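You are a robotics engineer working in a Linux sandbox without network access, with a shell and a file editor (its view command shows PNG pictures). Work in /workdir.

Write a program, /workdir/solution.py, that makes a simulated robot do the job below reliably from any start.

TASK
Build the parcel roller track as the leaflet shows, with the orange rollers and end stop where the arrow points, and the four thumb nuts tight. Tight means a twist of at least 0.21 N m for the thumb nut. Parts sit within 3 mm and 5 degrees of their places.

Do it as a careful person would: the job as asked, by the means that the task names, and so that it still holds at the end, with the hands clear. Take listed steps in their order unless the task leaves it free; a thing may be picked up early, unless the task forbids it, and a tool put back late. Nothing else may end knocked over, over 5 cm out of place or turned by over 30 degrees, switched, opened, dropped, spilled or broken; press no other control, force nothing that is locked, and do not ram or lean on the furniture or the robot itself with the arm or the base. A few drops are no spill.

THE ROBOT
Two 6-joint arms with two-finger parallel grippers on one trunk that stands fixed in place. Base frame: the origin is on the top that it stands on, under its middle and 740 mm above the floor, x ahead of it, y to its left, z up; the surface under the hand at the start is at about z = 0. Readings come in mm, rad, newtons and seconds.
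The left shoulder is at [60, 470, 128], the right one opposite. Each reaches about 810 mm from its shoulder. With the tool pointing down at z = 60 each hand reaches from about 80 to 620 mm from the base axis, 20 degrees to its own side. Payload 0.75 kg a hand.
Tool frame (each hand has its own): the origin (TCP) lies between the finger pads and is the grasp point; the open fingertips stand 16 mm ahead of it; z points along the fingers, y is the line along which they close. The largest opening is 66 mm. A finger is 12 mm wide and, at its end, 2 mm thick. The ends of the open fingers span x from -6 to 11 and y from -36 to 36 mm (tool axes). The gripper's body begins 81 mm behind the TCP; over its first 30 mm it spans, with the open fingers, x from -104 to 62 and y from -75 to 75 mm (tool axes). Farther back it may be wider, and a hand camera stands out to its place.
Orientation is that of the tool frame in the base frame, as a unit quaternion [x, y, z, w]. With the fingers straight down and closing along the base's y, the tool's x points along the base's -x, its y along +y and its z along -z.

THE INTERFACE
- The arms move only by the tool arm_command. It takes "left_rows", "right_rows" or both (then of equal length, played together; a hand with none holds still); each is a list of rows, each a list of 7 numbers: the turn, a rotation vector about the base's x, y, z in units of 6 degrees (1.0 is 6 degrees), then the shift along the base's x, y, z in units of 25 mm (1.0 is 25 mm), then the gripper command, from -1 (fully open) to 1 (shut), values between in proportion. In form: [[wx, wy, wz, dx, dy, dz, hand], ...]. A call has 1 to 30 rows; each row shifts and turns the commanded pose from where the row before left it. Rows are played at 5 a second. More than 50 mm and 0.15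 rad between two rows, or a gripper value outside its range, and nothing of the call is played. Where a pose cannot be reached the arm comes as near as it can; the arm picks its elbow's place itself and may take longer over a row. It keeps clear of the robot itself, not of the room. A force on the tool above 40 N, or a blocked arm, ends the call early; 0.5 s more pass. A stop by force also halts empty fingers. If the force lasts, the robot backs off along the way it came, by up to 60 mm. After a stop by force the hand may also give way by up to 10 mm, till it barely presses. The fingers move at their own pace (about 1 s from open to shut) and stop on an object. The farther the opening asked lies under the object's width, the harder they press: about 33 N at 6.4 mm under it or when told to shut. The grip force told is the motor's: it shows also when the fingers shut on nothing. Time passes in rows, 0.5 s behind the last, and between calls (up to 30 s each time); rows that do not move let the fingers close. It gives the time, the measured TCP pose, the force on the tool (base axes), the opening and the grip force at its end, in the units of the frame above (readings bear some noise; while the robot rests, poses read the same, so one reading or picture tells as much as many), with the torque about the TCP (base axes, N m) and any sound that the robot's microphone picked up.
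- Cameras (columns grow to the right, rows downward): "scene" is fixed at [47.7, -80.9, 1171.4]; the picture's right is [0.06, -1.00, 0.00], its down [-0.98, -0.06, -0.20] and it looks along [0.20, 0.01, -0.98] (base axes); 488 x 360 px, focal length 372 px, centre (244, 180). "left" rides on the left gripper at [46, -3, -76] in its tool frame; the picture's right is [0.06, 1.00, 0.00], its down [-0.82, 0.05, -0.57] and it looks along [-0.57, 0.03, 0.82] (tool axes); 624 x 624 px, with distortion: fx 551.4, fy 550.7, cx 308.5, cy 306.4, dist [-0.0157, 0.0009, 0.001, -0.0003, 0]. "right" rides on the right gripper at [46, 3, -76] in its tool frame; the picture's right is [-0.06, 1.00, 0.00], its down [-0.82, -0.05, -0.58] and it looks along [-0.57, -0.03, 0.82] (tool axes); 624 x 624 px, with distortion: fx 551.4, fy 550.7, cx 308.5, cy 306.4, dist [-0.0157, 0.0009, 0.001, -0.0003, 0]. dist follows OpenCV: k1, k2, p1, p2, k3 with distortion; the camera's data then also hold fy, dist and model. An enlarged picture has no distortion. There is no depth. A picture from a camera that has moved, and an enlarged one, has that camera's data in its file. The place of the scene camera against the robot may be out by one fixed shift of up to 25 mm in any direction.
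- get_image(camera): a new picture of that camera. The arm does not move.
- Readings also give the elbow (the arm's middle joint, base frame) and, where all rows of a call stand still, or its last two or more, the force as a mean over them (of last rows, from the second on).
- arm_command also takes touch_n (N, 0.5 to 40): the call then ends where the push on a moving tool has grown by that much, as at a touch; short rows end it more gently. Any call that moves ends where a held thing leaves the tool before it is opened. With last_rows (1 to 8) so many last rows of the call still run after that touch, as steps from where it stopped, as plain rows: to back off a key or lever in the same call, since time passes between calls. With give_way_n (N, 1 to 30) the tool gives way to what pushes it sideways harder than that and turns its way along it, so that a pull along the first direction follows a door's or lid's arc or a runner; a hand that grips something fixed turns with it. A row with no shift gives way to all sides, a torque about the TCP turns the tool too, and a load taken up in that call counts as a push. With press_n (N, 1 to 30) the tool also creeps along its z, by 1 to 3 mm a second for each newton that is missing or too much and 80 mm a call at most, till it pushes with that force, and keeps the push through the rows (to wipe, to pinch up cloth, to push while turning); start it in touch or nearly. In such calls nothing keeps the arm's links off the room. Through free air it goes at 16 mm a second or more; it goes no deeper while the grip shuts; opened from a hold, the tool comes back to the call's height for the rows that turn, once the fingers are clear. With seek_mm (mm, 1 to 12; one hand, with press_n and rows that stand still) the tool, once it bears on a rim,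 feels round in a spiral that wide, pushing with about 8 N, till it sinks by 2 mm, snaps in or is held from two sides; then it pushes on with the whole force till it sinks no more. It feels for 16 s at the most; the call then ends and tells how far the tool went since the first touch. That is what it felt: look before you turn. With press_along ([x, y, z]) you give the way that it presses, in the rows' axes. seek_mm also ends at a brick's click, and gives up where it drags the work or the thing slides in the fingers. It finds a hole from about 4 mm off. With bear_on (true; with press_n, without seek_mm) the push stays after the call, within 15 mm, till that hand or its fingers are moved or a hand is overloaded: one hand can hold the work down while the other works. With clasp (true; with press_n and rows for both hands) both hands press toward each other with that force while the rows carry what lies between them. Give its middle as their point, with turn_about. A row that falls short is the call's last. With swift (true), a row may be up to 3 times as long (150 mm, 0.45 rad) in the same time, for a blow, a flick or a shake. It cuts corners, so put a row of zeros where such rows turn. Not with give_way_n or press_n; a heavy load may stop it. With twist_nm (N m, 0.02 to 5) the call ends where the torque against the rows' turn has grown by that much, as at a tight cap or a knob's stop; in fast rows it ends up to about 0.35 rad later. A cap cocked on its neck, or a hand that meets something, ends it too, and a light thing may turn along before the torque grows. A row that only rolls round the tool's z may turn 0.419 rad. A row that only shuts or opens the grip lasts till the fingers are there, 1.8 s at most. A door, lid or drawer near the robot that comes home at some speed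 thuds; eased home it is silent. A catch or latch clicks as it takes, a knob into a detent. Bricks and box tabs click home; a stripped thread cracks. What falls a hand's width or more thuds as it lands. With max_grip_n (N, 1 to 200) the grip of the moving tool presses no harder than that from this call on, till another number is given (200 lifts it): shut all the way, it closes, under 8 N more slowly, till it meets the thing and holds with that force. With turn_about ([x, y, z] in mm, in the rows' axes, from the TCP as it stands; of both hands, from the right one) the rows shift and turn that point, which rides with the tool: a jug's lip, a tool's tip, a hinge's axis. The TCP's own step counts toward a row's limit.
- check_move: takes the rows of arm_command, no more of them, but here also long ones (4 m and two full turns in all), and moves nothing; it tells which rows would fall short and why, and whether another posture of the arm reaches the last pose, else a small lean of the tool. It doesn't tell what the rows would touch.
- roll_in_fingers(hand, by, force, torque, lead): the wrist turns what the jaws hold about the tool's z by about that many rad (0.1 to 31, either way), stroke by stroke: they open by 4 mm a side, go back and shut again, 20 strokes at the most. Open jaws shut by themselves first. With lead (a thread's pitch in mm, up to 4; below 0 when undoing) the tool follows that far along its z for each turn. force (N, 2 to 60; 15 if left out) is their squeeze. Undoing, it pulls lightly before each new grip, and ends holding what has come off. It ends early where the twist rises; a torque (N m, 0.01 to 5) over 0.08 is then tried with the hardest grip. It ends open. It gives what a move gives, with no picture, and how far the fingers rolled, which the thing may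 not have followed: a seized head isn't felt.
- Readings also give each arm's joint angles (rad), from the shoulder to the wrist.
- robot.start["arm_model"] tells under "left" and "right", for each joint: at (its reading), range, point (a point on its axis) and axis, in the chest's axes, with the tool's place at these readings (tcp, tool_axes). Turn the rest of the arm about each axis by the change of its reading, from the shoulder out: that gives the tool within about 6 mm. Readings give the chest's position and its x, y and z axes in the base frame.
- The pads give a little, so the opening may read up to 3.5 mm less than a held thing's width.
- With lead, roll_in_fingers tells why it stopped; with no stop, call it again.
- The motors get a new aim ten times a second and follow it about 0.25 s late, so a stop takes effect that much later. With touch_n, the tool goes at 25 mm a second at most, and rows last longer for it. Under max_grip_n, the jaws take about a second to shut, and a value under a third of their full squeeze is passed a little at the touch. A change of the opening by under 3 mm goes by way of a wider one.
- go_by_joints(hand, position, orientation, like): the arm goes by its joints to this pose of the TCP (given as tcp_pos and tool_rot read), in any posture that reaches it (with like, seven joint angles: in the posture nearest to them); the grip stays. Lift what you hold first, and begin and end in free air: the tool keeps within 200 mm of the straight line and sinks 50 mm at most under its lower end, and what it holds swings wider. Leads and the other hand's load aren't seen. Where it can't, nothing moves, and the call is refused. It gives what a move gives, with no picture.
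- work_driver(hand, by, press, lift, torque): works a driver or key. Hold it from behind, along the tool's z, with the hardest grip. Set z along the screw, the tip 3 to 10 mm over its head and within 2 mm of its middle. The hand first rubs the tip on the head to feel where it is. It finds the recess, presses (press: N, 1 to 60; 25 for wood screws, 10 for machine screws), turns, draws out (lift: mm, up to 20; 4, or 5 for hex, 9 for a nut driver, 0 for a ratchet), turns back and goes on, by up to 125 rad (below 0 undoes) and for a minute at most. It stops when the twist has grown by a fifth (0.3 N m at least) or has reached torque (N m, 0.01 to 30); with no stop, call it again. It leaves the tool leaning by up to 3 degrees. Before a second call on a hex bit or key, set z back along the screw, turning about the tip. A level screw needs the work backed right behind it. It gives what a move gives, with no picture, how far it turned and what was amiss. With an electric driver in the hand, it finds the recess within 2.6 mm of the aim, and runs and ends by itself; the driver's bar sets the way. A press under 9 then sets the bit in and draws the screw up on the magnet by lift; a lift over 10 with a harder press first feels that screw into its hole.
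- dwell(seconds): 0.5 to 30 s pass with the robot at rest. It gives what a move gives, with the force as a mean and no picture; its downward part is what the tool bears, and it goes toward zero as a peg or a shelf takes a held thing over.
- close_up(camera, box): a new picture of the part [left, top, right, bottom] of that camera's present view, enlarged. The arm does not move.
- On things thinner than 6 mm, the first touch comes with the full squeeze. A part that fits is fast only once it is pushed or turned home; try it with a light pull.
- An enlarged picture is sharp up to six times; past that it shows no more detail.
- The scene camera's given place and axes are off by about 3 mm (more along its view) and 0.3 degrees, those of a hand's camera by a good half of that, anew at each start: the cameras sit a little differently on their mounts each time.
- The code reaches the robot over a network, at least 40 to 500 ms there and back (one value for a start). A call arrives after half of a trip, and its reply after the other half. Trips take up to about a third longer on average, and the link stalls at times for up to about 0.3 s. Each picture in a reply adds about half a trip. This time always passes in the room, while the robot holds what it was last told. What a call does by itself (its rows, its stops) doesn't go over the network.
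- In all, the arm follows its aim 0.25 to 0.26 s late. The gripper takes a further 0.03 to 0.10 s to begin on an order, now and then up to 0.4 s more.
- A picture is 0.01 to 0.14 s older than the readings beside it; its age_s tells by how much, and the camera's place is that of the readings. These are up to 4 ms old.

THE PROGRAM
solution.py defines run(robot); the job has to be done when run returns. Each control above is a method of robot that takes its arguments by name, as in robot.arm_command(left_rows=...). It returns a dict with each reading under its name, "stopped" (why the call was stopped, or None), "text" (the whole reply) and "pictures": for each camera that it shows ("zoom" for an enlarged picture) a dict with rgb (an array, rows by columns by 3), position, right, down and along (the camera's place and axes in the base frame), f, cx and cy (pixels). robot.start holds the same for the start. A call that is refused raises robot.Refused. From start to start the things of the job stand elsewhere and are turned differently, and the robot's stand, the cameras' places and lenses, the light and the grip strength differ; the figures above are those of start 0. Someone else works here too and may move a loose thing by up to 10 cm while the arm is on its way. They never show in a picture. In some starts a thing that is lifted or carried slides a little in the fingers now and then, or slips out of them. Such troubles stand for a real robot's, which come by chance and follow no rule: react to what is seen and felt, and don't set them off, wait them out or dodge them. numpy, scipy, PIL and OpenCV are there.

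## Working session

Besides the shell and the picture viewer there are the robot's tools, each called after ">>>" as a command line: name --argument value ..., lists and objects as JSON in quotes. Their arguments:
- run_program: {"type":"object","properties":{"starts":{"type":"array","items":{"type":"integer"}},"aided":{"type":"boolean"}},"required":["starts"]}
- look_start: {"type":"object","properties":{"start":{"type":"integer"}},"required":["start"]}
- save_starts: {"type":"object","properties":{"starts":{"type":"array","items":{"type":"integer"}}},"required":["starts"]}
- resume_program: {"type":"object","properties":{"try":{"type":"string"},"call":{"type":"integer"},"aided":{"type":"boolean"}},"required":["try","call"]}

Start 0 reads:
time: 0.0
left_tcp_pos: [309.1, 282.7, 334.2]
left_tool_rot: [0.0, 1.0, 0.005, -0.005]
left_force: [0.0, -0.5, -0.6]
left_moment: [-0.01, -0.01, 0.01]
left_grip_width: 66.1
left_grip_force: 0.1
left_joint angles: [0.646, -0.089, 0.0, 1.314, 0.0, 1.932, 0.644]
left_elbow: [86.4, 450.7, 433.3]
right_tcp_pos: [400.0, -598.2, 214.4]
right_tool_rot: [0.002, 1.0, 0.003, -0.014]
right_force: [0.2, 0.4, -0.1]
right_moment: [0.0, 0.0, 0.01]
right_grip_width: 66.1
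right_grip_force: 0.0
right_joint angles: [-0.36, 0.031, 0.0, 1.58, -0.003, 1.56, -0.358]
right_elbow: [125.1, -494.1, 426.1]
chest position: [-0.1, 0.2, 127.9]
chest axes: [[1.0, 0.0004, 0.0], [-0.0004, 1.0, 0.0], [0.0, 0.0, 1.0]]
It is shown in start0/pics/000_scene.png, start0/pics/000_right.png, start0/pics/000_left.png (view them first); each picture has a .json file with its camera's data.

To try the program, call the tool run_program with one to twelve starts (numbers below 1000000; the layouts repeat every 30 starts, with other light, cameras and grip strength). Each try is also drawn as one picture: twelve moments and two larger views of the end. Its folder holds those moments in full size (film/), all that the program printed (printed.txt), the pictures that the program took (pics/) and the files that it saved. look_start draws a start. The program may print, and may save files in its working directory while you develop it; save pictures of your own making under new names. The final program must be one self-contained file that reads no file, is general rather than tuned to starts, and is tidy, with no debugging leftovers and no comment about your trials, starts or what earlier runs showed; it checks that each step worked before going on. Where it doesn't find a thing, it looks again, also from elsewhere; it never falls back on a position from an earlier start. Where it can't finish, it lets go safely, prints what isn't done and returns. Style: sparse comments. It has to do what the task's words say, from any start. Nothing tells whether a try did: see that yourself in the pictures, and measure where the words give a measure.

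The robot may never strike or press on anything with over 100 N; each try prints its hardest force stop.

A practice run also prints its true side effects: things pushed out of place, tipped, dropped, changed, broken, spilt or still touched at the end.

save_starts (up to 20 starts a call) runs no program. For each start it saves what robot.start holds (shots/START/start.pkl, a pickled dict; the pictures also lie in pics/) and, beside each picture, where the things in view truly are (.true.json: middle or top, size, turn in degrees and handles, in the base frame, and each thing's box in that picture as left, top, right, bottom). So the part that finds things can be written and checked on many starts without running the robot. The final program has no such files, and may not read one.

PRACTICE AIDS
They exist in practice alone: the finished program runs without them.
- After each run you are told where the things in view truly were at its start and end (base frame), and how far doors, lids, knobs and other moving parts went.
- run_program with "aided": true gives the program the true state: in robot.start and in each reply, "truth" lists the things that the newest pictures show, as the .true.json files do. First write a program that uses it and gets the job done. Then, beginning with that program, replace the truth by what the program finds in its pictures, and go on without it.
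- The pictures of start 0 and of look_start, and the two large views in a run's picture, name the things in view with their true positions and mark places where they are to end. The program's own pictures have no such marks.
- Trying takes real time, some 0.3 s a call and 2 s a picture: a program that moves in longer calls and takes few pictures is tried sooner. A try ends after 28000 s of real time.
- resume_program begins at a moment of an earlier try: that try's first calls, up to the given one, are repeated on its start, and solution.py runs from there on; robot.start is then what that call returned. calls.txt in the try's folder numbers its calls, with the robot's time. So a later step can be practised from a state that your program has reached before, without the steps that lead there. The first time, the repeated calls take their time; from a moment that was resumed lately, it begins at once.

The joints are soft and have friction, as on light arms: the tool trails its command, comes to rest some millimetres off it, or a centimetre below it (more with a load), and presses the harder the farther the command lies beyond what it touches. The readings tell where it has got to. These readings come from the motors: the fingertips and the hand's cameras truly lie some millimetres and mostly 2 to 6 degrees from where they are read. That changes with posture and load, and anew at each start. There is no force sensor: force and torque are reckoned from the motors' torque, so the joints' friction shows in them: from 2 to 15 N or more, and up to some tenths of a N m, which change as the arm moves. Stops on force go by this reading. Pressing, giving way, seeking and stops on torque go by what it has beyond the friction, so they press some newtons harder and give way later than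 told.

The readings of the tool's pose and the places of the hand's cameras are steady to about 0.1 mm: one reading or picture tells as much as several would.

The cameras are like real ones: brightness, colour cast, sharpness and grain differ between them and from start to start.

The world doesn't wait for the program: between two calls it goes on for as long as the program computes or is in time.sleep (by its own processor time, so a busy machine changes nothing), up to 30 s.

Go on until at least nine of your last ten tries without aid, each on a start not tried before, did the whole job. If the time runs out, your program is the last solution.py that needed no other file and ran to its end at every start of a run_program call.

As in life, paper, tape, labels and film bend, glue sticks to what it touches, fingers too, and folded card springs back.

```bash
cd /workdir; ls -laR . | head -50; nproc; free -g; python3 -V; pip list 2>/dev/null | head -50
```

```text
.:
total 16
drwxr-xr-x  4 agent agent 4096 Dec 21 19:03 .
drwxr-xr-x 22 root  root  4096 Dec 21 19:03 ..
drwxr-xr-x  2 agent agent 4096 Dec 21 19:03 pics
drwxr-xr-x  3 agent agent 4096 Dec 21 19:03 start0

./pics:
total 8
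drwxr-xr-x 2 agent agent 4096 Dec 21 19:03 .
drwxr-xr-x 4 agent agent 4096 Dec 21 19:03 ..

./start0:
total 12
drwxr-xr-x 3 agent agent 4096 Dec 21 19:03 .
drwxr-xr-x 4 agent agent 4096 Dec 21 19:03 ..
drwxr-xr-x 2 agent agent 4096 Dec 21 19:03 pics

./start0/pics:
total 1076
drwxr-xr-x 2 agent agent   4096 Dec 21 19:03 .
drwxr-xr-x 3 agent agent   4096 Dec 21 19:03 ..
-rw-r--r-- 1 agent agent    270 Jan  1  1970 000_left.json
-rw-r--r-- 1 agent agent 426490 Jan  1  1970 000_left.png
-rw-r--r-- 1 agent agent    272 Jan  1  1970 000_right.json
-rw-r--r-- 1 agent agent 400773 Jan  1  1970 000_right.png
-rw-r--r-- 1 agent agent    193 Jan  1  1970 000_scene.json
-rw-r--r-- 1 agent agent 248515 Jan  1  1970 000_scene.png
2
               total        used        free      shared  buff/cache   available
Mem:               3           0           3           0           0           3
Swap:              0           0           0
Python 3.13.15
```

View /workdir/start0/pics/000_scene.png

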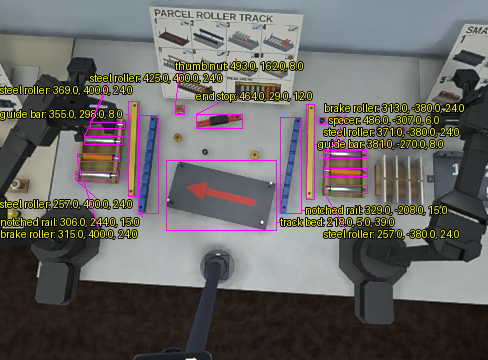

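View /workdir/start0/pics/000_right.png

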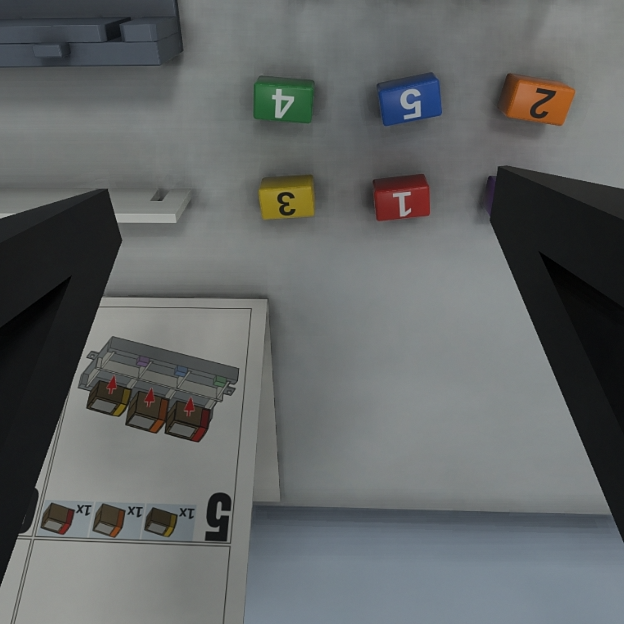

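View /workdir/start0/pics/000_left.png

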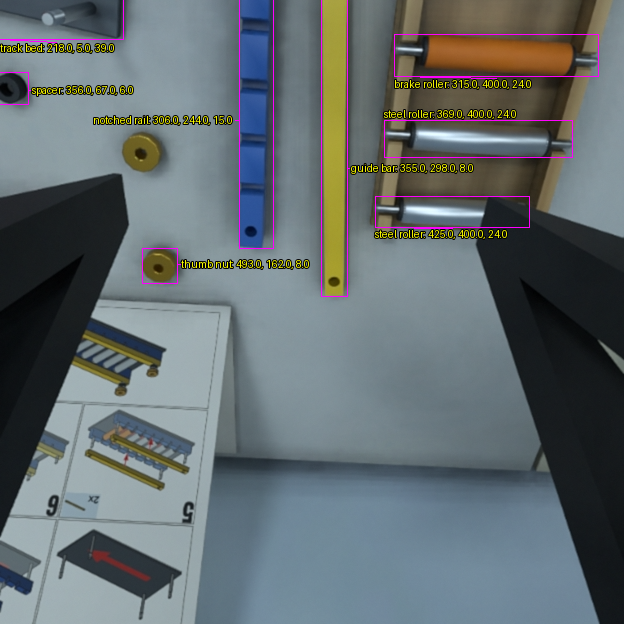

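>>> save_starts --starts '[0,1,2,3,4,5,6,7,8,9,10,11,12,13,14,15,16,17,18,19]'

```text
shots/0: start.pkl, pics/000_scene.true.json, pics/000_right.true.json, pics/000_left.true.json
shots/1: start.pkl, pics/000_scene.true.json, pics/000_right.true.json, pics/000_left.true.json
shots/2: start.pkl, pics/000_scene.true.json, pics/000_right.true.json, pics/000_left.true.json
shots/3: start.pkl, pics/000_scene.true.json, pics/000_right.true.json, pics/000_left.true.json
shots/4: start.pkl, pics/000_scene.true.json, pics/000_right.true.json, pics/000_left.true.json
shots/5: start.pkl, pics/000_scene.true.json, pics/000_right.true.json, pics/000_left.true.json
shots/6: start.pkl, pics/000_scene.true.json, pics/000_right.true.json, pics/000_left.true.json
shots/7: start.pkl, pics/000_scene.true.json, pics/000_right.true.json, pics/000_left.true.json
shots/8: start.pkl, pics/000_scene.true.json, pics/000_right.true.json, pics/000_left.true.json
shots/9: start.pkl, pics/000_scene.true.json, pics/000_right.true.json, pics/000_left.true.json
shots/10: start.pkl, pics/000_scene.true.json, pics/000_right.true.json, pics/000_left.true.json
shots/11: start.pkl, pics/000_scene.true.json, pics/000_right.true.json, pics/000_left.true.json
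shots/12: start.pkl, pics/000_scene.true.json, pics/000_right.true.json, pics/000_left.true.json
shots/13: start.pkl, pics/000_scene.true.json, pics/000_right.true.json, pics/000_left.true.json
shots/14: start.pkl, pics/000_scene.true.json, pics/000_right.true.json, pics/000_left.true.json
shots/15: start.pkl, pics/000_scene.true.json, pics/000_right.true.json, pics/000_left.true.json
shots/16: start.pkl, pics/000_scene.true.json, pics/000_right.true.json, pics/000_left.true.json
shots/17: start.pkl, pics/000_scene.true.json, pics/000_right.true.json, pics/000_left.true.json
shots/18: start.pkl, pics/000_scene.true.json, pics/000_right.true.json, pics/000_left.true.json
shots/19: start.pkl, pics/000_scene.true.json, pics/000_right.true.json, pics/000_left.true.json
```

>>> save_starts --starts '[20,21,22,23,24,25,26,27,28,29]'

```text
shots/20: start.pkl, pics/000_scene.true.json, pics/000_right.true.json, pics/000_left.true.json
shots/21: start.pkl, pics/000_scene.true.json, pics/000_right.true.json, pics/000_left.true.json
shots/22: start.pkl, pics/000_scene.true.json, pics/000_right.true.json, pics/000_left.true.json
shots/23: start.pkl, pics/000_scene.true.json, pics/000_right.true.json, pics/000_left.true.json
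shots/24: start.pkl, pics/000_scene.true.json, pics/000_right.true.json, pics/000_left.true.json
shots/25: start.pkl, pics/000_scene.true.json, pics/000_right.true.json, pics/000_left.true.json
shots/26: start.pkl, pics/000_scene.true.json, pics/000_right.true.json, pics/000_left.true.json
shots/27: start.pkl, pics/000_scene.true.json, pics/000_right.true.json, pics/000_left.true.json
shots/28: start.pkl, pics/000_scene.true.json, pics/000_right.true.json, pics/000_left.true.json
shots/29: start.pkl, pics/000_scene.true.json, pics/000_right.true.json, pics/000_left.true.json
```

```bash
cd /workdir; cat shots/0/pics/000_scene.true.json; echo; cat shots/0/pics/000_left.true.json; echo;  cat shots/0/pics/000_right.true.json; python3 -c "
import pickle
d=pickle.load(open('shots/0/start.pkl','rb'))
for k,v in d.items():
    if k=='pictures':
        for c,p in v.items(): print(c,{a:(b.shape if hasattr(b,'shape') else b) for a,b in p.items()})
    else: print(k,v)
"
```

```text
{"time_s": 0.0, "things": [{"name": "track bed", "centre": [218.0, 5.0, 39.0], "size": [320.0, 150.0, 78.0], "yaw": 80.0, "tilt": 0, "foot_top_z": [0.0, 78.0], "box": [166, 160, 276, 230]}, {"name": "notched rail", "centre": [306.0, 244.0, 15.0], "size": [312.0, 18.0, 30.0], "yaw": 179.0, "tilt": 0, "foot_top_z": [0.0, 30.0], "box": [138, 115, 158, 213]}, {"name": "guide bar", "centre": [355.0, 298.0, 8.0], "size": [312.0, 16.0, 16.0], "yaw": 4.0, "tilt": 0, "foot_top_z": [0.0, 16.0], "box": [128, 101, 139, 196]}, {"name": "spacer", "centre": [356.0, 67.0, 6.0], "size": [19.0, 19.0, 12.0], "yaw": -172.0, "tilt": 0, "foot_top_z": [0.0, 12.0]}, {"name": "notched rail", "centre": [329.0, -208.0, 15.0], "size": [312.0, 18.0, 30.0], "yaw": -7.0, "tilt": 0, "foot_top_z": [0.0, 30.0], "box": [280, 117, 301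, 213]}, {"name": "guide bar", "centre": [381.0, -270.0, 8.0], "size": [312.0, 16.0, 16.0], "yaw": 0.0, "tilt": 0, "foot_top_z": [0.0, 16.0], "box": [306, 104, 314, 199]}, {"name": "spacer", "centre": [486.0, -307.0, 6.0], "size": [19.0, 19.0, 12.0], "yaw": -76.0, "tilt": 0, "foot_top_z": [0.0, 12.0], "box": [319, 117, 325, 124]}, {"name": "end stop", "centre": [464.0, 29.0, 12.0], "size": [26.0, 148.0, 24.0], "yaw": 14.0, "tilt": 0, "foot_top_z": [0.0, 24.0], "box": [196, 114, 242, 128]}, {"name": "steel roller", "centre": [257.0, 400.0, 24.0], "size": [20.0, 20.0, 132.0], "yaw": 0.0, "tilt": 90, "foot_top_z": [12.0, 36.0], "box": [75, 171, 117, 179]}, {"name": "steel roller", "centre": [257.0, -380.0, 24.0], "size": [20.0, 20.0, 132.0], "yaw": 0.0, "tilt": 90, "foot_top_z": [12.0, 36.0], "box": [324, 185, 367, 193]}, {"name": "steel roller", "centre": [369.0, 400.0, 24.0], "size": [20.0, 20.0, 132.0], "yaw": 0.0, "tilt": 90, "foot_top_z": [12.0, 36.0], "box": [84, 136, 122, 144]}, {"name": "steel roller", "centre": [371.0, -380.0, 24.0], "size": [20.0, 20.0, 132.0], "yaw": 0.0, "tilt": 90, "foot_top_z": [12.0, 36.0], "box": [324, 150, 366, 158]}, {"name": "steel roller", "centre": [425.0, 400.0, 24.0], "size": [20.0, 20.0, 132.0], "yaw": 0.0, "tilt": 90, "foot_top_z": [12.0, 36.0], "box": [90, 122, 124, 128]}, {"name": "brake roller", "centre": [315.0, 400.0, 24.0], "size": [20.0, 20.0, 132.0], "yaw": 0.0, "tilt": 90, "foot_top_z": [12.0, 36.0], "box": [77, 153, 119, 161]}, {"name": "brake roller", "centre": [313.0, -380.0, 24.0], "size": [20.0, 20.0, 132.0], "yaw": 0.0, "tilt": 90, "foot_top_z": [12.0, 36.0], "box": [324, 168, 367, 176]}, {"name": "thumb nut", "centre": [493.0, 162.0, 8.0], "size": [28.0, 28.0, 15.0], "yaw": -48.0, "tilt": 0, "foot_top_z": [0.0, 15.0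], "box": [175, 105, 184, 114]}]}
{"time_s": 0.0, "things": [{"name": "track bed", "centre": [218.0, 5.0, 39.0], "size": [320.0, 150.0, 78.0], "yaw": 80.0, "tilt": 0, "foot_top_z": [0.0, 78.0], "box": [-10, -12, 123, 39]}, {"name": "notched rail", "centre": [306.0, 244.0, 15.0], "size": [312.0, 18.0, 30.0], "yaw": 179.0, "tilt": 0, "foot_top_z": [0.0, 30.0], "box": [239, -13, 273, 248]}, {"name": "guide bar", "centre": [355.0, 298.0, 8.0], "size": [312.0, 16.0, 16.0], "yaw": 4.0, "tilt": 0, "foot_top_z": [0.0, 16.0], "box": [321, -13, 347, 296]}, {"name": "spacer", "centre": [356.0, 67.0, 6.0], "size": [19.0, 19.0, 12.0], "yaw": -172.0, "tilt": 0, "foot_top_z": [0.0, 12.0], "box": [-8, 72, 28, 104]}, {"name": "notched rail", "centre": [329.0, -208.0, 15.0], "size": [312.0, 18.0, 30.0], "yaw": -7.0, "tilt": 0, "foot_top_z": [0.0, 30.0]}, {"name": "guide bar", "centre": [381.0, -270.0, 8.0], "size": [312.0, 16.0, 16.0], "yaw": 0.0, "tilt": 0, "foot_top_z": [0.0, 16.0]}, {"name": "spacer", "centre": [486.0, -307.0, 6.0], "size": [19.0, 19.0, 12.0], "yaw": -76.0, "tilt": 0, "foot_top_z": [0.0, 12.0]}, {"name": "end stop", "centre": [464.0, 29.0, 12.0], "size": [26.0, 148.0, 24.0], "yaw": 14.0, "tilt": 0, "foot_top_z": [0.0, 24.0]}, {"name": "steel roller", "centre": [257.0, 400.0, 24.0], "size": [20.0, 20.0, 132.0], "yaw": 0.0, "tilt": 90, "foot_top_z": [12.0, 36.0]}, {"name": "steel roller", "centre": [257.0, -380.0, 24.0], "size": [20.0, 20.0, 132.0], "yaw": 0.0, "tilt": 90, "foot_top_z": [12.0, 36.0]}, {"name": "steel roller", "centre": [369.0, 400.0, 24.0], "size": [20.0, 20.0, 132.0], "yaw": 0.0, "tilt": 90, "foot_top_z": [12.0, 36.0], "box": [384, 120, 572, 157]}, {"name": "steel roller", "centre": [371.0, -380.0, 24.0], "size": [20.0, 20.0, 132.0], "yaw": 0.0, "tilt":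 90, "foot_top_z": [12.0, 36.0]}, {"name": "steel roller", "centre": [425.0, 400.0, 24.0], "size": [20.0, 20.0, 132.0], "yaw": 0.0, "tilt": 90, "foot_top_z": [12.0, 36.0], "box": [375, 196, 529, 227]}, {"name": "brake roller", "centre": [315.0, 400.0, 24.0], "size": [20.0, 20.0, 132.0], "yaw": 0.0, "tilt": 90, "foot_top_z": [12.0, 36.0], "box": [394, 34, 598, 76]}, {"name": "brake roller", "centre": [313.0, -380.0, 24.0], "size": [20.0, 20.0, 132.0], "yaw": 0.0, "tilt": 90, "foot_top_z": [12.0, 36.0]}, {"name": "thumb nut", "centre": [493.0, 162.0, 8.0], "size": [28.0, 28.0, 15.0], "yaw": -48.0, "tilt": 0, "foot_top_z": [0.0, 15.0], "box": [142, 248, 177, 283]}]}
{"time_s": 0.0, "things": [{"name": "track bed", "centre": [218.0, 5.0, 39.0], "size": [320.0, 150.0, 78.0], "yaw": 80.0, "tilt": 0, "foot_top_z": [0.0, 78.0]}, {"name": "notched rail", "centre": [306.0, 244.0, 15.0], "size": [312.0, 18.0, 30.0], "yaw": 179.0, "tilt": 0, "foot_top_z": [0.0, 30.0]}, {"name": "guide bar", "centre": [355.0, 298.0, 8.0], "size": [312.0, 16.0, 16.0], "yaw": 4.0, "tilt": 0, "foot_top_z": [0.0, 16.0]}, {"name": "spacer", "centre": [356.0, 67.0, 6.0], "size": [19.0, 19.0, 12.0], "yaw": -172.0, "tilt": 0, "foot_top_z": [0.0, 12.0]}, {"name": "notched rail", "centre": [329.0, -208.0, 15.0], "size": [312.0, 18.0, 30.0], "yaw": -7.0, "tilt": 0, "foot_top_z": [0.0, 30.0]}, {"name": "guide bar", "centre": [381.0, -270.0, 8.0], "size": [312.0, 16.0, 16.0], "yaw": 0.0, "tilt": 0, "foot_top_z": [0.0, 16.0]}, {"name": "spacer", "centre": [486.0, -307.0, 6.0], "size": [19.0, 19.0, 12.0], "yaw": -76.0, "tilt": 0, "foot_top_z": [0.0, 12.0]}, {"name": "end stop", "centre": [464.0, 29.0, 12.0], "size": [26.0, 148.0, 24.0], "yaw": 14.0, "tilt": 0, "foot_top_z": [0.0, 24.0]}, {"name": "steel roller", "centre":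 [257.0, 400.0, 24.0], "size": [20.0, 20.0, 132.0], "yaw": 0.0, "tilt": 90, "foot_top_z": [12.0, 36.0]}, {"name": "steel roller", "centre": [257.0, -380.0, 24.0], "size": [20.0, 20.0, 132.0], "yaw": 0.0, "tilt": 90, "foot_top_z": [12.0, 36.0]}, {"name": "steel roller", "centre": [369.0, 400.0, 24.0], "size": [20.0, 20.0, 132.0], "yaw": 0.0, "tilt": 90, "foot_top_z": [12.0, 36.0]}, {"name": "steel roller", "centre": [371.0, -380.0, 24.0], "size": [20.0, 20.0, 132.0], "yaw": 0.0, "tilt": 90, "foot_top_z": [12.0, 36.0]}, {"name": "steel roller", "centre": [425.0, 400.0, 24.0], "size": [20.0, 20.0, 132.0], "yaw": 0.0, "tilt": 90, "foot_top_z": [12.0, 36.0]}, {"name": "brake roller", "centre": [315.0, 400.0, 24.0], "size": [20.0, 20.0, 132.0], "yaw": 0.0, "tilt": 90, "foot_top_z": [12.0, 36.0]}, {"name": "brake roller", "centre": [313.0, -380.0, 24.0], "size": [20.0, 20.0, 132.0], "yaw": 0.0, "tilt": 90, "foot_top_z": [12.0, 36.0]}, {"name": "thumb nut", "centre": [493.0, 162.0, 8.0], "size": [28.0, 28.0, 15.0], "yaw": -48.0, "tilt": 0, "foot_top_z": [0.0, 15.0]}]}stopped None
text time: 0.0
left_tcp_pos: [309.1, 282.7, 334.2]
left_tool_rot: [0.0, 1.0, 0.005, -0.005]
left_force: [0.0, -0.5, -0.6]
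left_moment: [-0.01, -0.01, 0.01]
left_grip_width: 66.1
left_grip_force: 0.1
left_joint angles: [0.646, -0.089, 0.0, 1.314, 0.0, 1.932, 0.644]
left_elbow: [86.4, 450.7, 433.3]
right_tcp_pos: [400.0, -598.2, 214.4]
right_tool_rot: [0.002, 1.0, 0.003, -0.014]
right_force: [0.2, 0.4, -0.1]
right_moment: [0.0, 0.0, 0.01]
right_grip_width: 66.1
right_grip_force: 0.0
right_joint angles: [-0.36, 0.031, 0.0, 1.58, -0.003, 1.56, -0.358]
right_elbow: [125.1, -494.1, 426.1]
chest position: [-0.1, 0.2, 127.9]
chest axes: [[1.0, 0.0004, 0.0], [-0.0004, 1.0, 0.0], [0.0, 0.0, 1.0]]
time 0.0
left_tcp_pos [309.1, 282.7, 334.2]
left_tool_rot [0.0, 1.0, 0.005, -0.005]
left_force [0.0, -0.5, -0.6]
left_moment [-0.01, -0.01, 0.01]
left_grip_width 66.1
left_grip_force 0.1
left_joint angles [0.646, -0.089, 0.0, 1.314, 0.0, 1.932, 0.644]
left_elbow [86.4, 450.7, 433.3]
right_tcp_pos [400.0, -598.2, 214.4]
right_tool_rot [0.002, 1.0, 0.003, -0.014]
right_force [0.2, 0.4, -0.1]
right_moment [0.0, 0.0, 0.01]
right_grip_width 66.1
right_grip_force 0.0
right_joint angles [-0.36, 0.031, 0.0, 1.58, -0.003, 1.56, -0.358]
right_elbow [125.1, -494.1, 426.1]
chest position [-0.1, 0.2, 127.9]
chest axes [[1.0, 0.0004, 0.0], [-0.0004, 1.0, 0.0], [0.0, 0.0, 1.0]]
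scene {'position': (3,), 'right': (3,), 'down': (3,), 'along': (3,), 'f': 372.2, 'cx': 244.0, 'cy': 180.0, 'age_s': 0.05, 'rgb': (360, 488, 3)}
right {'position': (3,), 'right': (3,), 'down': (3,), 'along': (3,), 'f': 551.4, 'cx': 308.5, 'cy': 306.4, 'fy': 550.7, 'dist': (5,), 'model': 'radial', 'age_s': 0.046, 'rgb': (624, 624, 3)}
left {'position': (3,), 'right': (3,), 'down': (3,), 'along': (3,), 'f': 551.4, 'cx': 308.5, 'cy': 306.4, 'fy': 550.7, 'dist': (5,), 'model': 'radial', 'age_s': 0.025, 'rgb': (624, 624, 3)}
arm_model {'left': {'at': [0.6456, -0.08954, 0.0, 1.31441, -0.0007, 1.9319, 0.64438], 'range': [[-3.05433, 3.05433], [-1.81514, 1.22173], [0.0, 0.0], [0.03491, 3.10669], [-3.05433, 3.05433], [-1.8326, 2.19911], [-3.05433, 3.05433]], 'point': [[60.0, 470.0, -48.0], [60.0, 470.0, 0.0], [60.0, 470.0, 0.0], [85.9, 450.5, 304.2], [236.2, 337.2, 372.0], [311.4, 280.6, 405.9], [310.1, 281.7, 301.2]], 'axis': [[0.0, 0.0, -1.0], [0.6017, 0.7987, 0.0], [0.0, 0.0, 0.0], [0.6017, 0.7987, 0.0], [-0.7514, 0.5661, -0.3391], [0.6015, 0.7989, 0.0007], [0.0117, -0.0097, 0.9999]], 'slides': [False, False, False, False, False, False, False], 'tcp': [309.1, 282.6, 206.2], 'tool_axes': [[-0.9999, 0.0002, 0.0109], [0.0003, 1.0, 0.0097], [-0.0109, 0.0097, -0.9999]]}, 'right': {'at': [-0.35989, 0.03194, 0.0, 1.57865, -0.00279, 1.56015, -0.35692], 'range': [[-3.05433, 3.05433], [-1.81514, 1.22173], [0.0, 0.0], [0.03491, 3.10669], [-3.05433, 3.05433], [-1.8326, 2.19911], [-3.05433, 3.05433]], 'point': [[60.0, -470.0, -48.0], [60.0, -470.0, 0.0], [60.0, -470.0, 0.0], [124.7, -494.3, 298.0], [311.7, -564.7, 290.0], [405.2, -599.9, 286.1], [402.3, -599.1, 181.4]], 'axis': [[0.0, 0.0, 1.0], [0.3521, 0.936, 0.0], [0.0, 0.0, 0.0], [0.3521, 0.936, 0.0], [0.9352, -0.3518, -0.0398], [0.352,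 0.936, -0.0028], [-0.0282, 0.0076, -0.9996]], 'slides': [False, False, False, False, False, False, False], 'tcp': [399.7, -598.4, 86.4], 'tool_axes': [[-0.9996, 0.0035, 0.0275], [0.0037, 1.0, 0.0075], [-0.0274, 0.0076, -0.9996]]}}
```

```bash
cd /workdir; mkdir -p dev view; python3 -c "
import pickle, numpy as np, cv2
for g in range(3):
    ims=[]
    for s in range(g*10,g*10+10):
        d=pickle.load(open(f'shots/{s}/start.pkl','rb'))
        im=d['pictures']['scene']['rgb'].copy()
        p=d['pictures']['scene']
        print(s,im.shape,p['position'],p['along'],p['f'],d['left_tcp_pos'],d['right_tcp_pos'],d['chest position'])
        im=cv2.resize(im,(488,360))
        cv2.putText(im,str(s),(5,20),0,0.7,(255,0,0),2)
        ims.append(im)
    ims+= [np.zeros_like(ims[0])]*2
    M=np.vstack([np.hstack(ims[i*3:i*3+3]) for i in range(4)])
    cv2.imwrite(f'view/sc{g}.png',M[:,:,::-1])
"
```

```text
0 (360, 488, 3) [  47.7  -80.9 1171.4] [ 0.1963  0.0112 -0.9805] 372.2 [309.1, 282.7, 334.2] [400.0, -598.2, 214.4] [-0.1, 0.2, 127.9]
1 (360, 488, 3) [  -6.6  145.5 1217.1] [ 0.1837 -0.0463 -0.9819] 430.3 [332.2, 499.1, 338.3] [395.2, -469.4, 203.2] [0.0, 0.1, 128.0]
2 (360, 488, 3) [ -76.8  185.  1104.7] [ 0.319  -0.077  -0.9446] 455.4 [408.0, 442.5, 251.7] [349.9, -44.0, 226.7] [0.2, -0.0, 127.9]
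3 (360, 488, 3) [ -51.1 -289.4 1406.1] [ 0.23    0.2643 -0.9366] 490.6 [371.9, 413.3, 251.7] [395.4, -470.7, 203.7] [0.0, 0.0, 127.9]
4 (360, 488, 3) [  70.7 -135.7 1073.8] [ 0.2033  0.2174 -0.9547] 359.8 [309.5, 350.0, 312.3] [289.0, -5.9, 226.9] [-0.0, -0.2, 127.9]
5 (360, 488, 3) [-149.1    4.7 1376.6] [ 0.3391  0.0205 -0.9405] 494.5 [372.3, 386.2, 262.3] [288.8, -5.1, 227.2] [-0.1, -0.1, 127.8]
6 (360, 488, 3) [  91.5 -235.3 1055.9] [ 0.1728  0.2887 -0.9417] 321.9 [342.7, 306.1, 228.0] [284.9, -44.4, 261.0] [0.1, -0.1, 128.1]
7 (360, 488, 3) [  10.8   73.6 1072.9] [ 0.2536 -0.0225 -0.9671] 456.6 [325.3, 263.1, 266.2] [349.7, -49.1, 226.3] [-0.1, -0.2, 128.1]
8 (360, 488, 3) [   4.9   75.9 1117.5] [ 0.1949 -0.0326 -0.9803] 384.8 [355.9, 389.8, 292.2] [397.2, -469.4, 287.3] [0.2, -0.0, 128.1]
9 (360, 488, 3) [-100.8   82.7 1391.1] [ 0.2777 -0.0359 -0.96  ] 494.5 [267.7, 231.6, 320.8] [287.3, -24.6, 226.1] [0.2, 0.0, 128.2]
10 (360, 488, 3) [  20.8  168.4 1061.3] [ 0.2368 -0.057  -0.9699] 400.3 [273.9, 224.5, 314.8] [285.1, -45.0, 258.1] [0.1, 0.1, 127.9]
11 (360, 488, 3) [-117.6  229.7 1385.2] [ 0.2829 -0.1023 -0.9537] 494.5 [275.7, 222.6, 309.7] [350.6, -40.8, 225.6] [0.1, -0.1, 128.1]
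12 (360, 488, 3) [  69.    74.3 1121.1] [ 0.1524 -0.0361 -0.9877] 418.7 [286.7, 393.8, 319.7] [395.8, -470.6, 203.4] [-0.1, 0.1, 128.1]
13 (360, 488, 3) [ 28.  652.7 805.2] [ 0.2856 -0.5722 -0.7688] 388.5 [273.3, 224.7, 330.8] [350.9, -42.4, 225.9] [0.0, 0.1, 128.0]
14 (360, 488, 3) [  50.6   32.9 1105. ] [ 0.181   0.0048 -0.9835] 431.0 [282.0, 309.1, 358.0] [285.8, -38.1, 265.4] [0.1, 0.1, 128.1]
15 (360, 488, 3) [-259.6   20.8 1407.9] [ 0.3675  0.0059 -0.93  ] 494.5 [345.0, 358.2, 313.4] [395.6, -470.5, 203.6] [-0.1, 0.1, 128.1]
16 (360, 488, 3) [  22.4   16.5 1120.1] [ 0.1919  0.0124 -0.9813] 379.2 [362.2, 417.9, 317.7] [395.7, -469.6, 203.7] [-0.1, -0.1, 128.0]
17 (360, 488, 3) [  93.3   28.5 1101.3] [ 0.1458  0.0106 -0.9893] 440.9 [366.1, 402.2, 272.2] [287.8, -26.8, 249.0] [-0.1, 0.1, 128.0]
18 (360, 488, 3) [  11.2  -34.1 1088.2] [ 0.287   0.0475 -0.9568] 382.6 [330.0, 322.7, 279.4] [395.3, -470.5, 203.3] [0.0, -0.2, 127.9]
19 (360, 488, 3) [  60.3   34.4 1150.7] [ 0.1918  0.0065 -0.9814] 380.8 [318.3, 438.7, 355.9] [395.9, -470.4, 204.0] [0.0, -0.0, 127.9]
20 (360, 488, 3) [  85.   -60.9 1119. ] [ 0.2597  0.1254 -0.9575] 360.5 [287.6, 418.0, 345.3] [395.5, -469.5, 203.5] [-0.1, -0.2, 128.0]
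21 (360, 488, 3) [  55.2 -281.6 1047.6] [ 0.1827  0.329  -0.9265] 326.9 [327.4, 319.5, 318.1] [288.1, -20.9, 227.4] [-0.1, 0.0, 128.0]
22 (360, 488, 3) [ -22.8  136.1 1054.8] [ 0.2817 -0.0464 -0.9584] 433.8 [297.7, 294.2, 302.3] [285.7, -41.8, 267.0] [0.0, 0.0, 128.0]
23 (360, 488, 3) [  41.5 -511.4  918.9] [ 0.2286  0.4964 -0.8375] 345.2 [388.3, 326.4, 229.2] [346.7, -66.3, 226.8] [0.1, 0.0, 128.0]
24 (360, 488, 3) [  10.4 -200.4 1086. ] [ 0.2792  0.2261 -0.9332] 387.4 [264.9, 324.4, 355.4] [395.4, -471.1, 203.4] [-0.3, 0.1, 127.9]
25 (360, 488, 3) [  58.7 -264.1 1081.6] [ 0.1913  0.2716 -0.9432] 387.1 [316.3, 273.7, 294.2] [287.6, -22.2, 225.9] [0.1, -0.0, 127.9]
26 (360, 488, 3) [   1.2  202.8 1086.6] [ 0.1971 -0.0412 -0.9795] 404.3 [365.0, 438.2, 286.4] [396.8, -470.4, 281.9] [-0.1, 0.1, 128.0]
27 (360, 488, 3) [   9.8   44.3 1130. ] [ 0.2474 -0.0104 -0.9689] 467.0 [320.8, 268.4, 285.3] [396.0, -607.6, 219.0] [0.1, 0.1, 128.2]
28 (360, 488, 3) [-131.5 -466.6  897. ] [ 0.4023  0.4991 -0.7675] 449.1 [325.4, 315.2, 294.7] [395.8, -470.0, 203.6] [0.1, -0.2, 127.9]
29 (360, 488, 3) [-123.4  156.3 1076.6] [ 0.3295 -0.0744 -0.9412] 395.4 [395.6, 444.8, 268.2] [396.4, -469.1, 263.0] [-0.1, -0.1, 128.0]
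```

View /workdir/view/sc0.png

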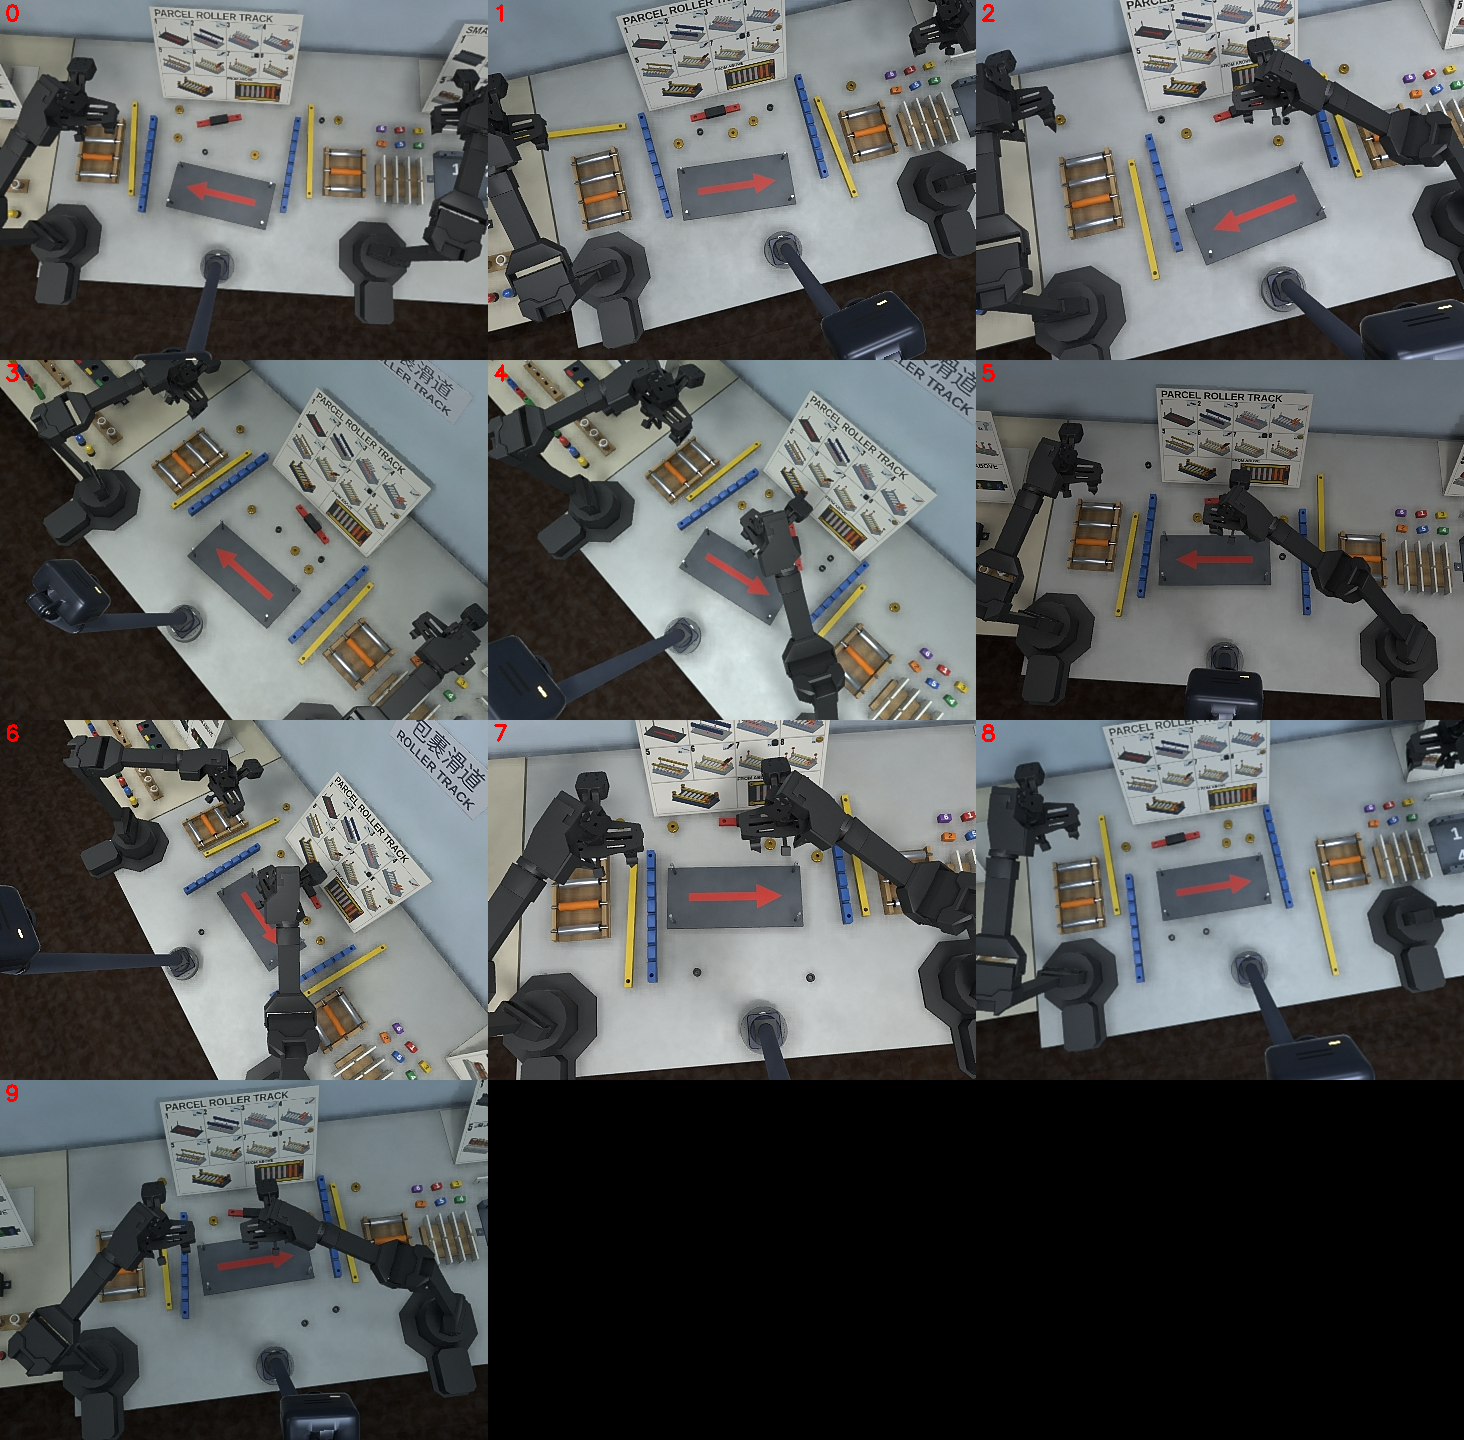

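View /workdir/view/sc1.png

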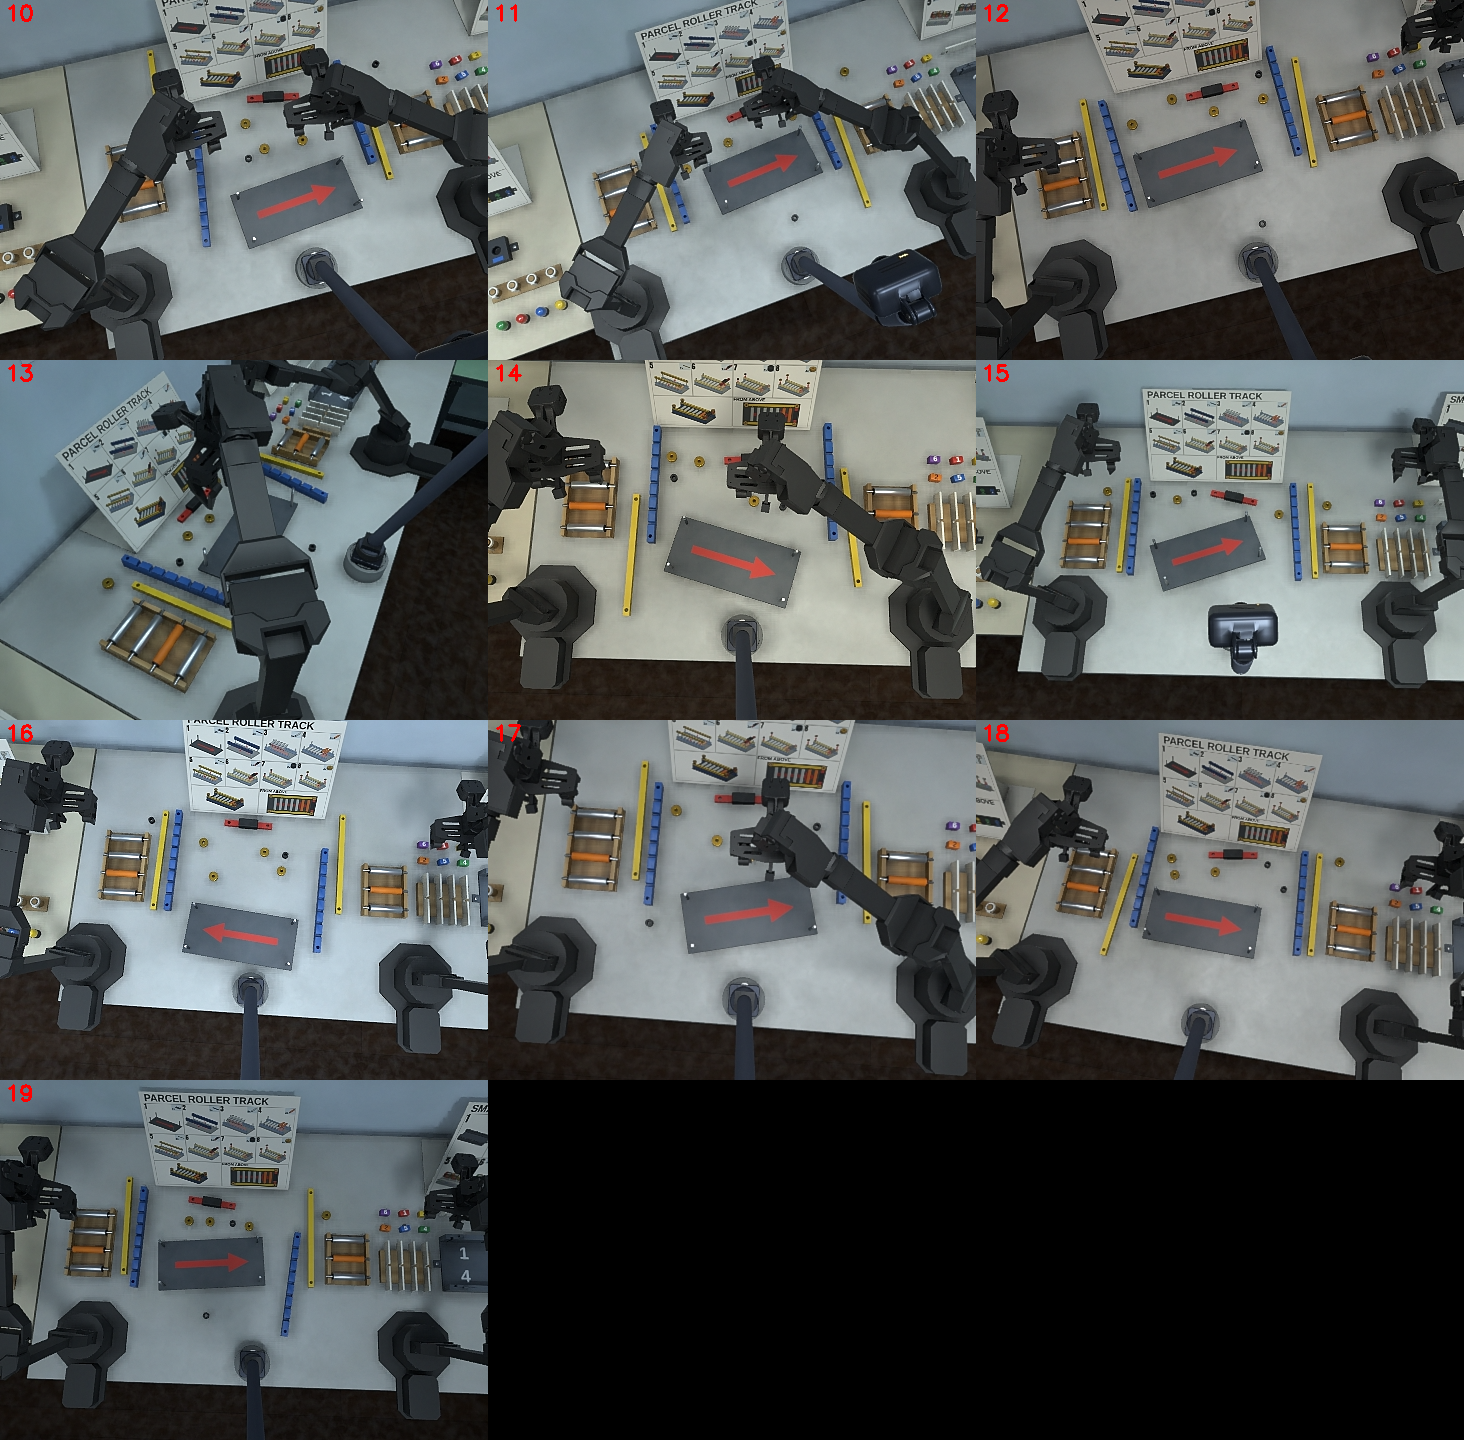

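View /workdir/view/sc2.png

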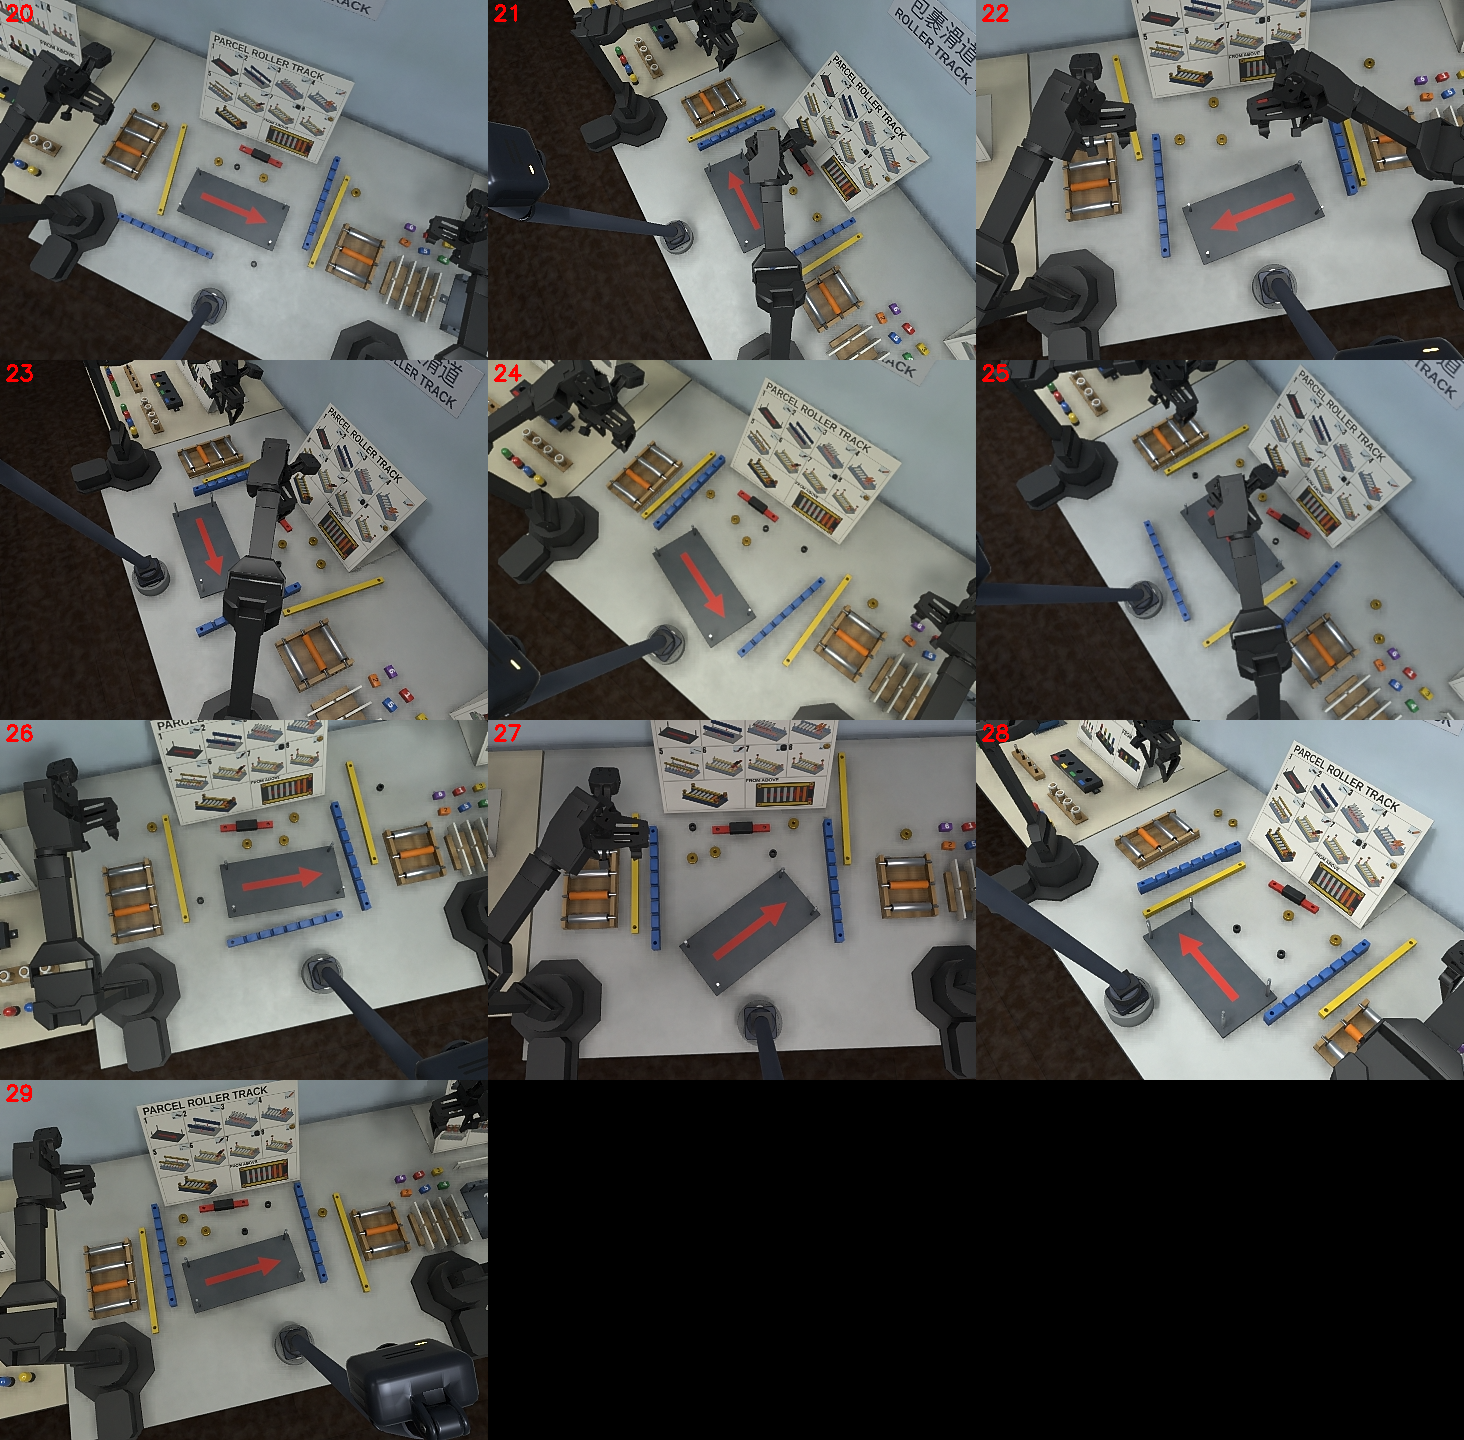

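```bash
cd /workdir; cat > solution.py <<'E'
import numpy as np, cv2, os
def run(robot):
    def sv(n,r,k='zoom'):
        cv2.imwrite(n+'.png', r['pictures'][k]['rgb'][:,:,::-1]); p=r['pictures'][k]
        print(n,{a:(b.shape if a=='rgb' else b) for a,b in p.items()}); print(r['text'])
    r=robot.close_up(camera='scene',box=[145,0,305,110]); sv('z0',r)
    r=robot.close_up(camera='scene',box=[145,10,225,70]); sv('z1',r)
    r=robot.close_up(camera='scene',box=[225,10,305,70]); sv('z2',r)
    r=robot.close_up(camera='scene',box=[145,50,225,110]); sv('z3',r)
    r=robot.close_up(camera='scene',box=[225,50,305,110]); sv('z4',r)
    r=robot.close_up(camera='scene',box=[160,140,280,240]); sv('z5',r)
    r=robot.close_up(camera='scene',box=[170,100,250,160]); sv('z6',r)
    r=robot.close_up(camera='left',box=[200,100,400,300]); sv('z7',r)
    print(os.getcwd(), dir(robot))
E
```

```text
(no output)
```

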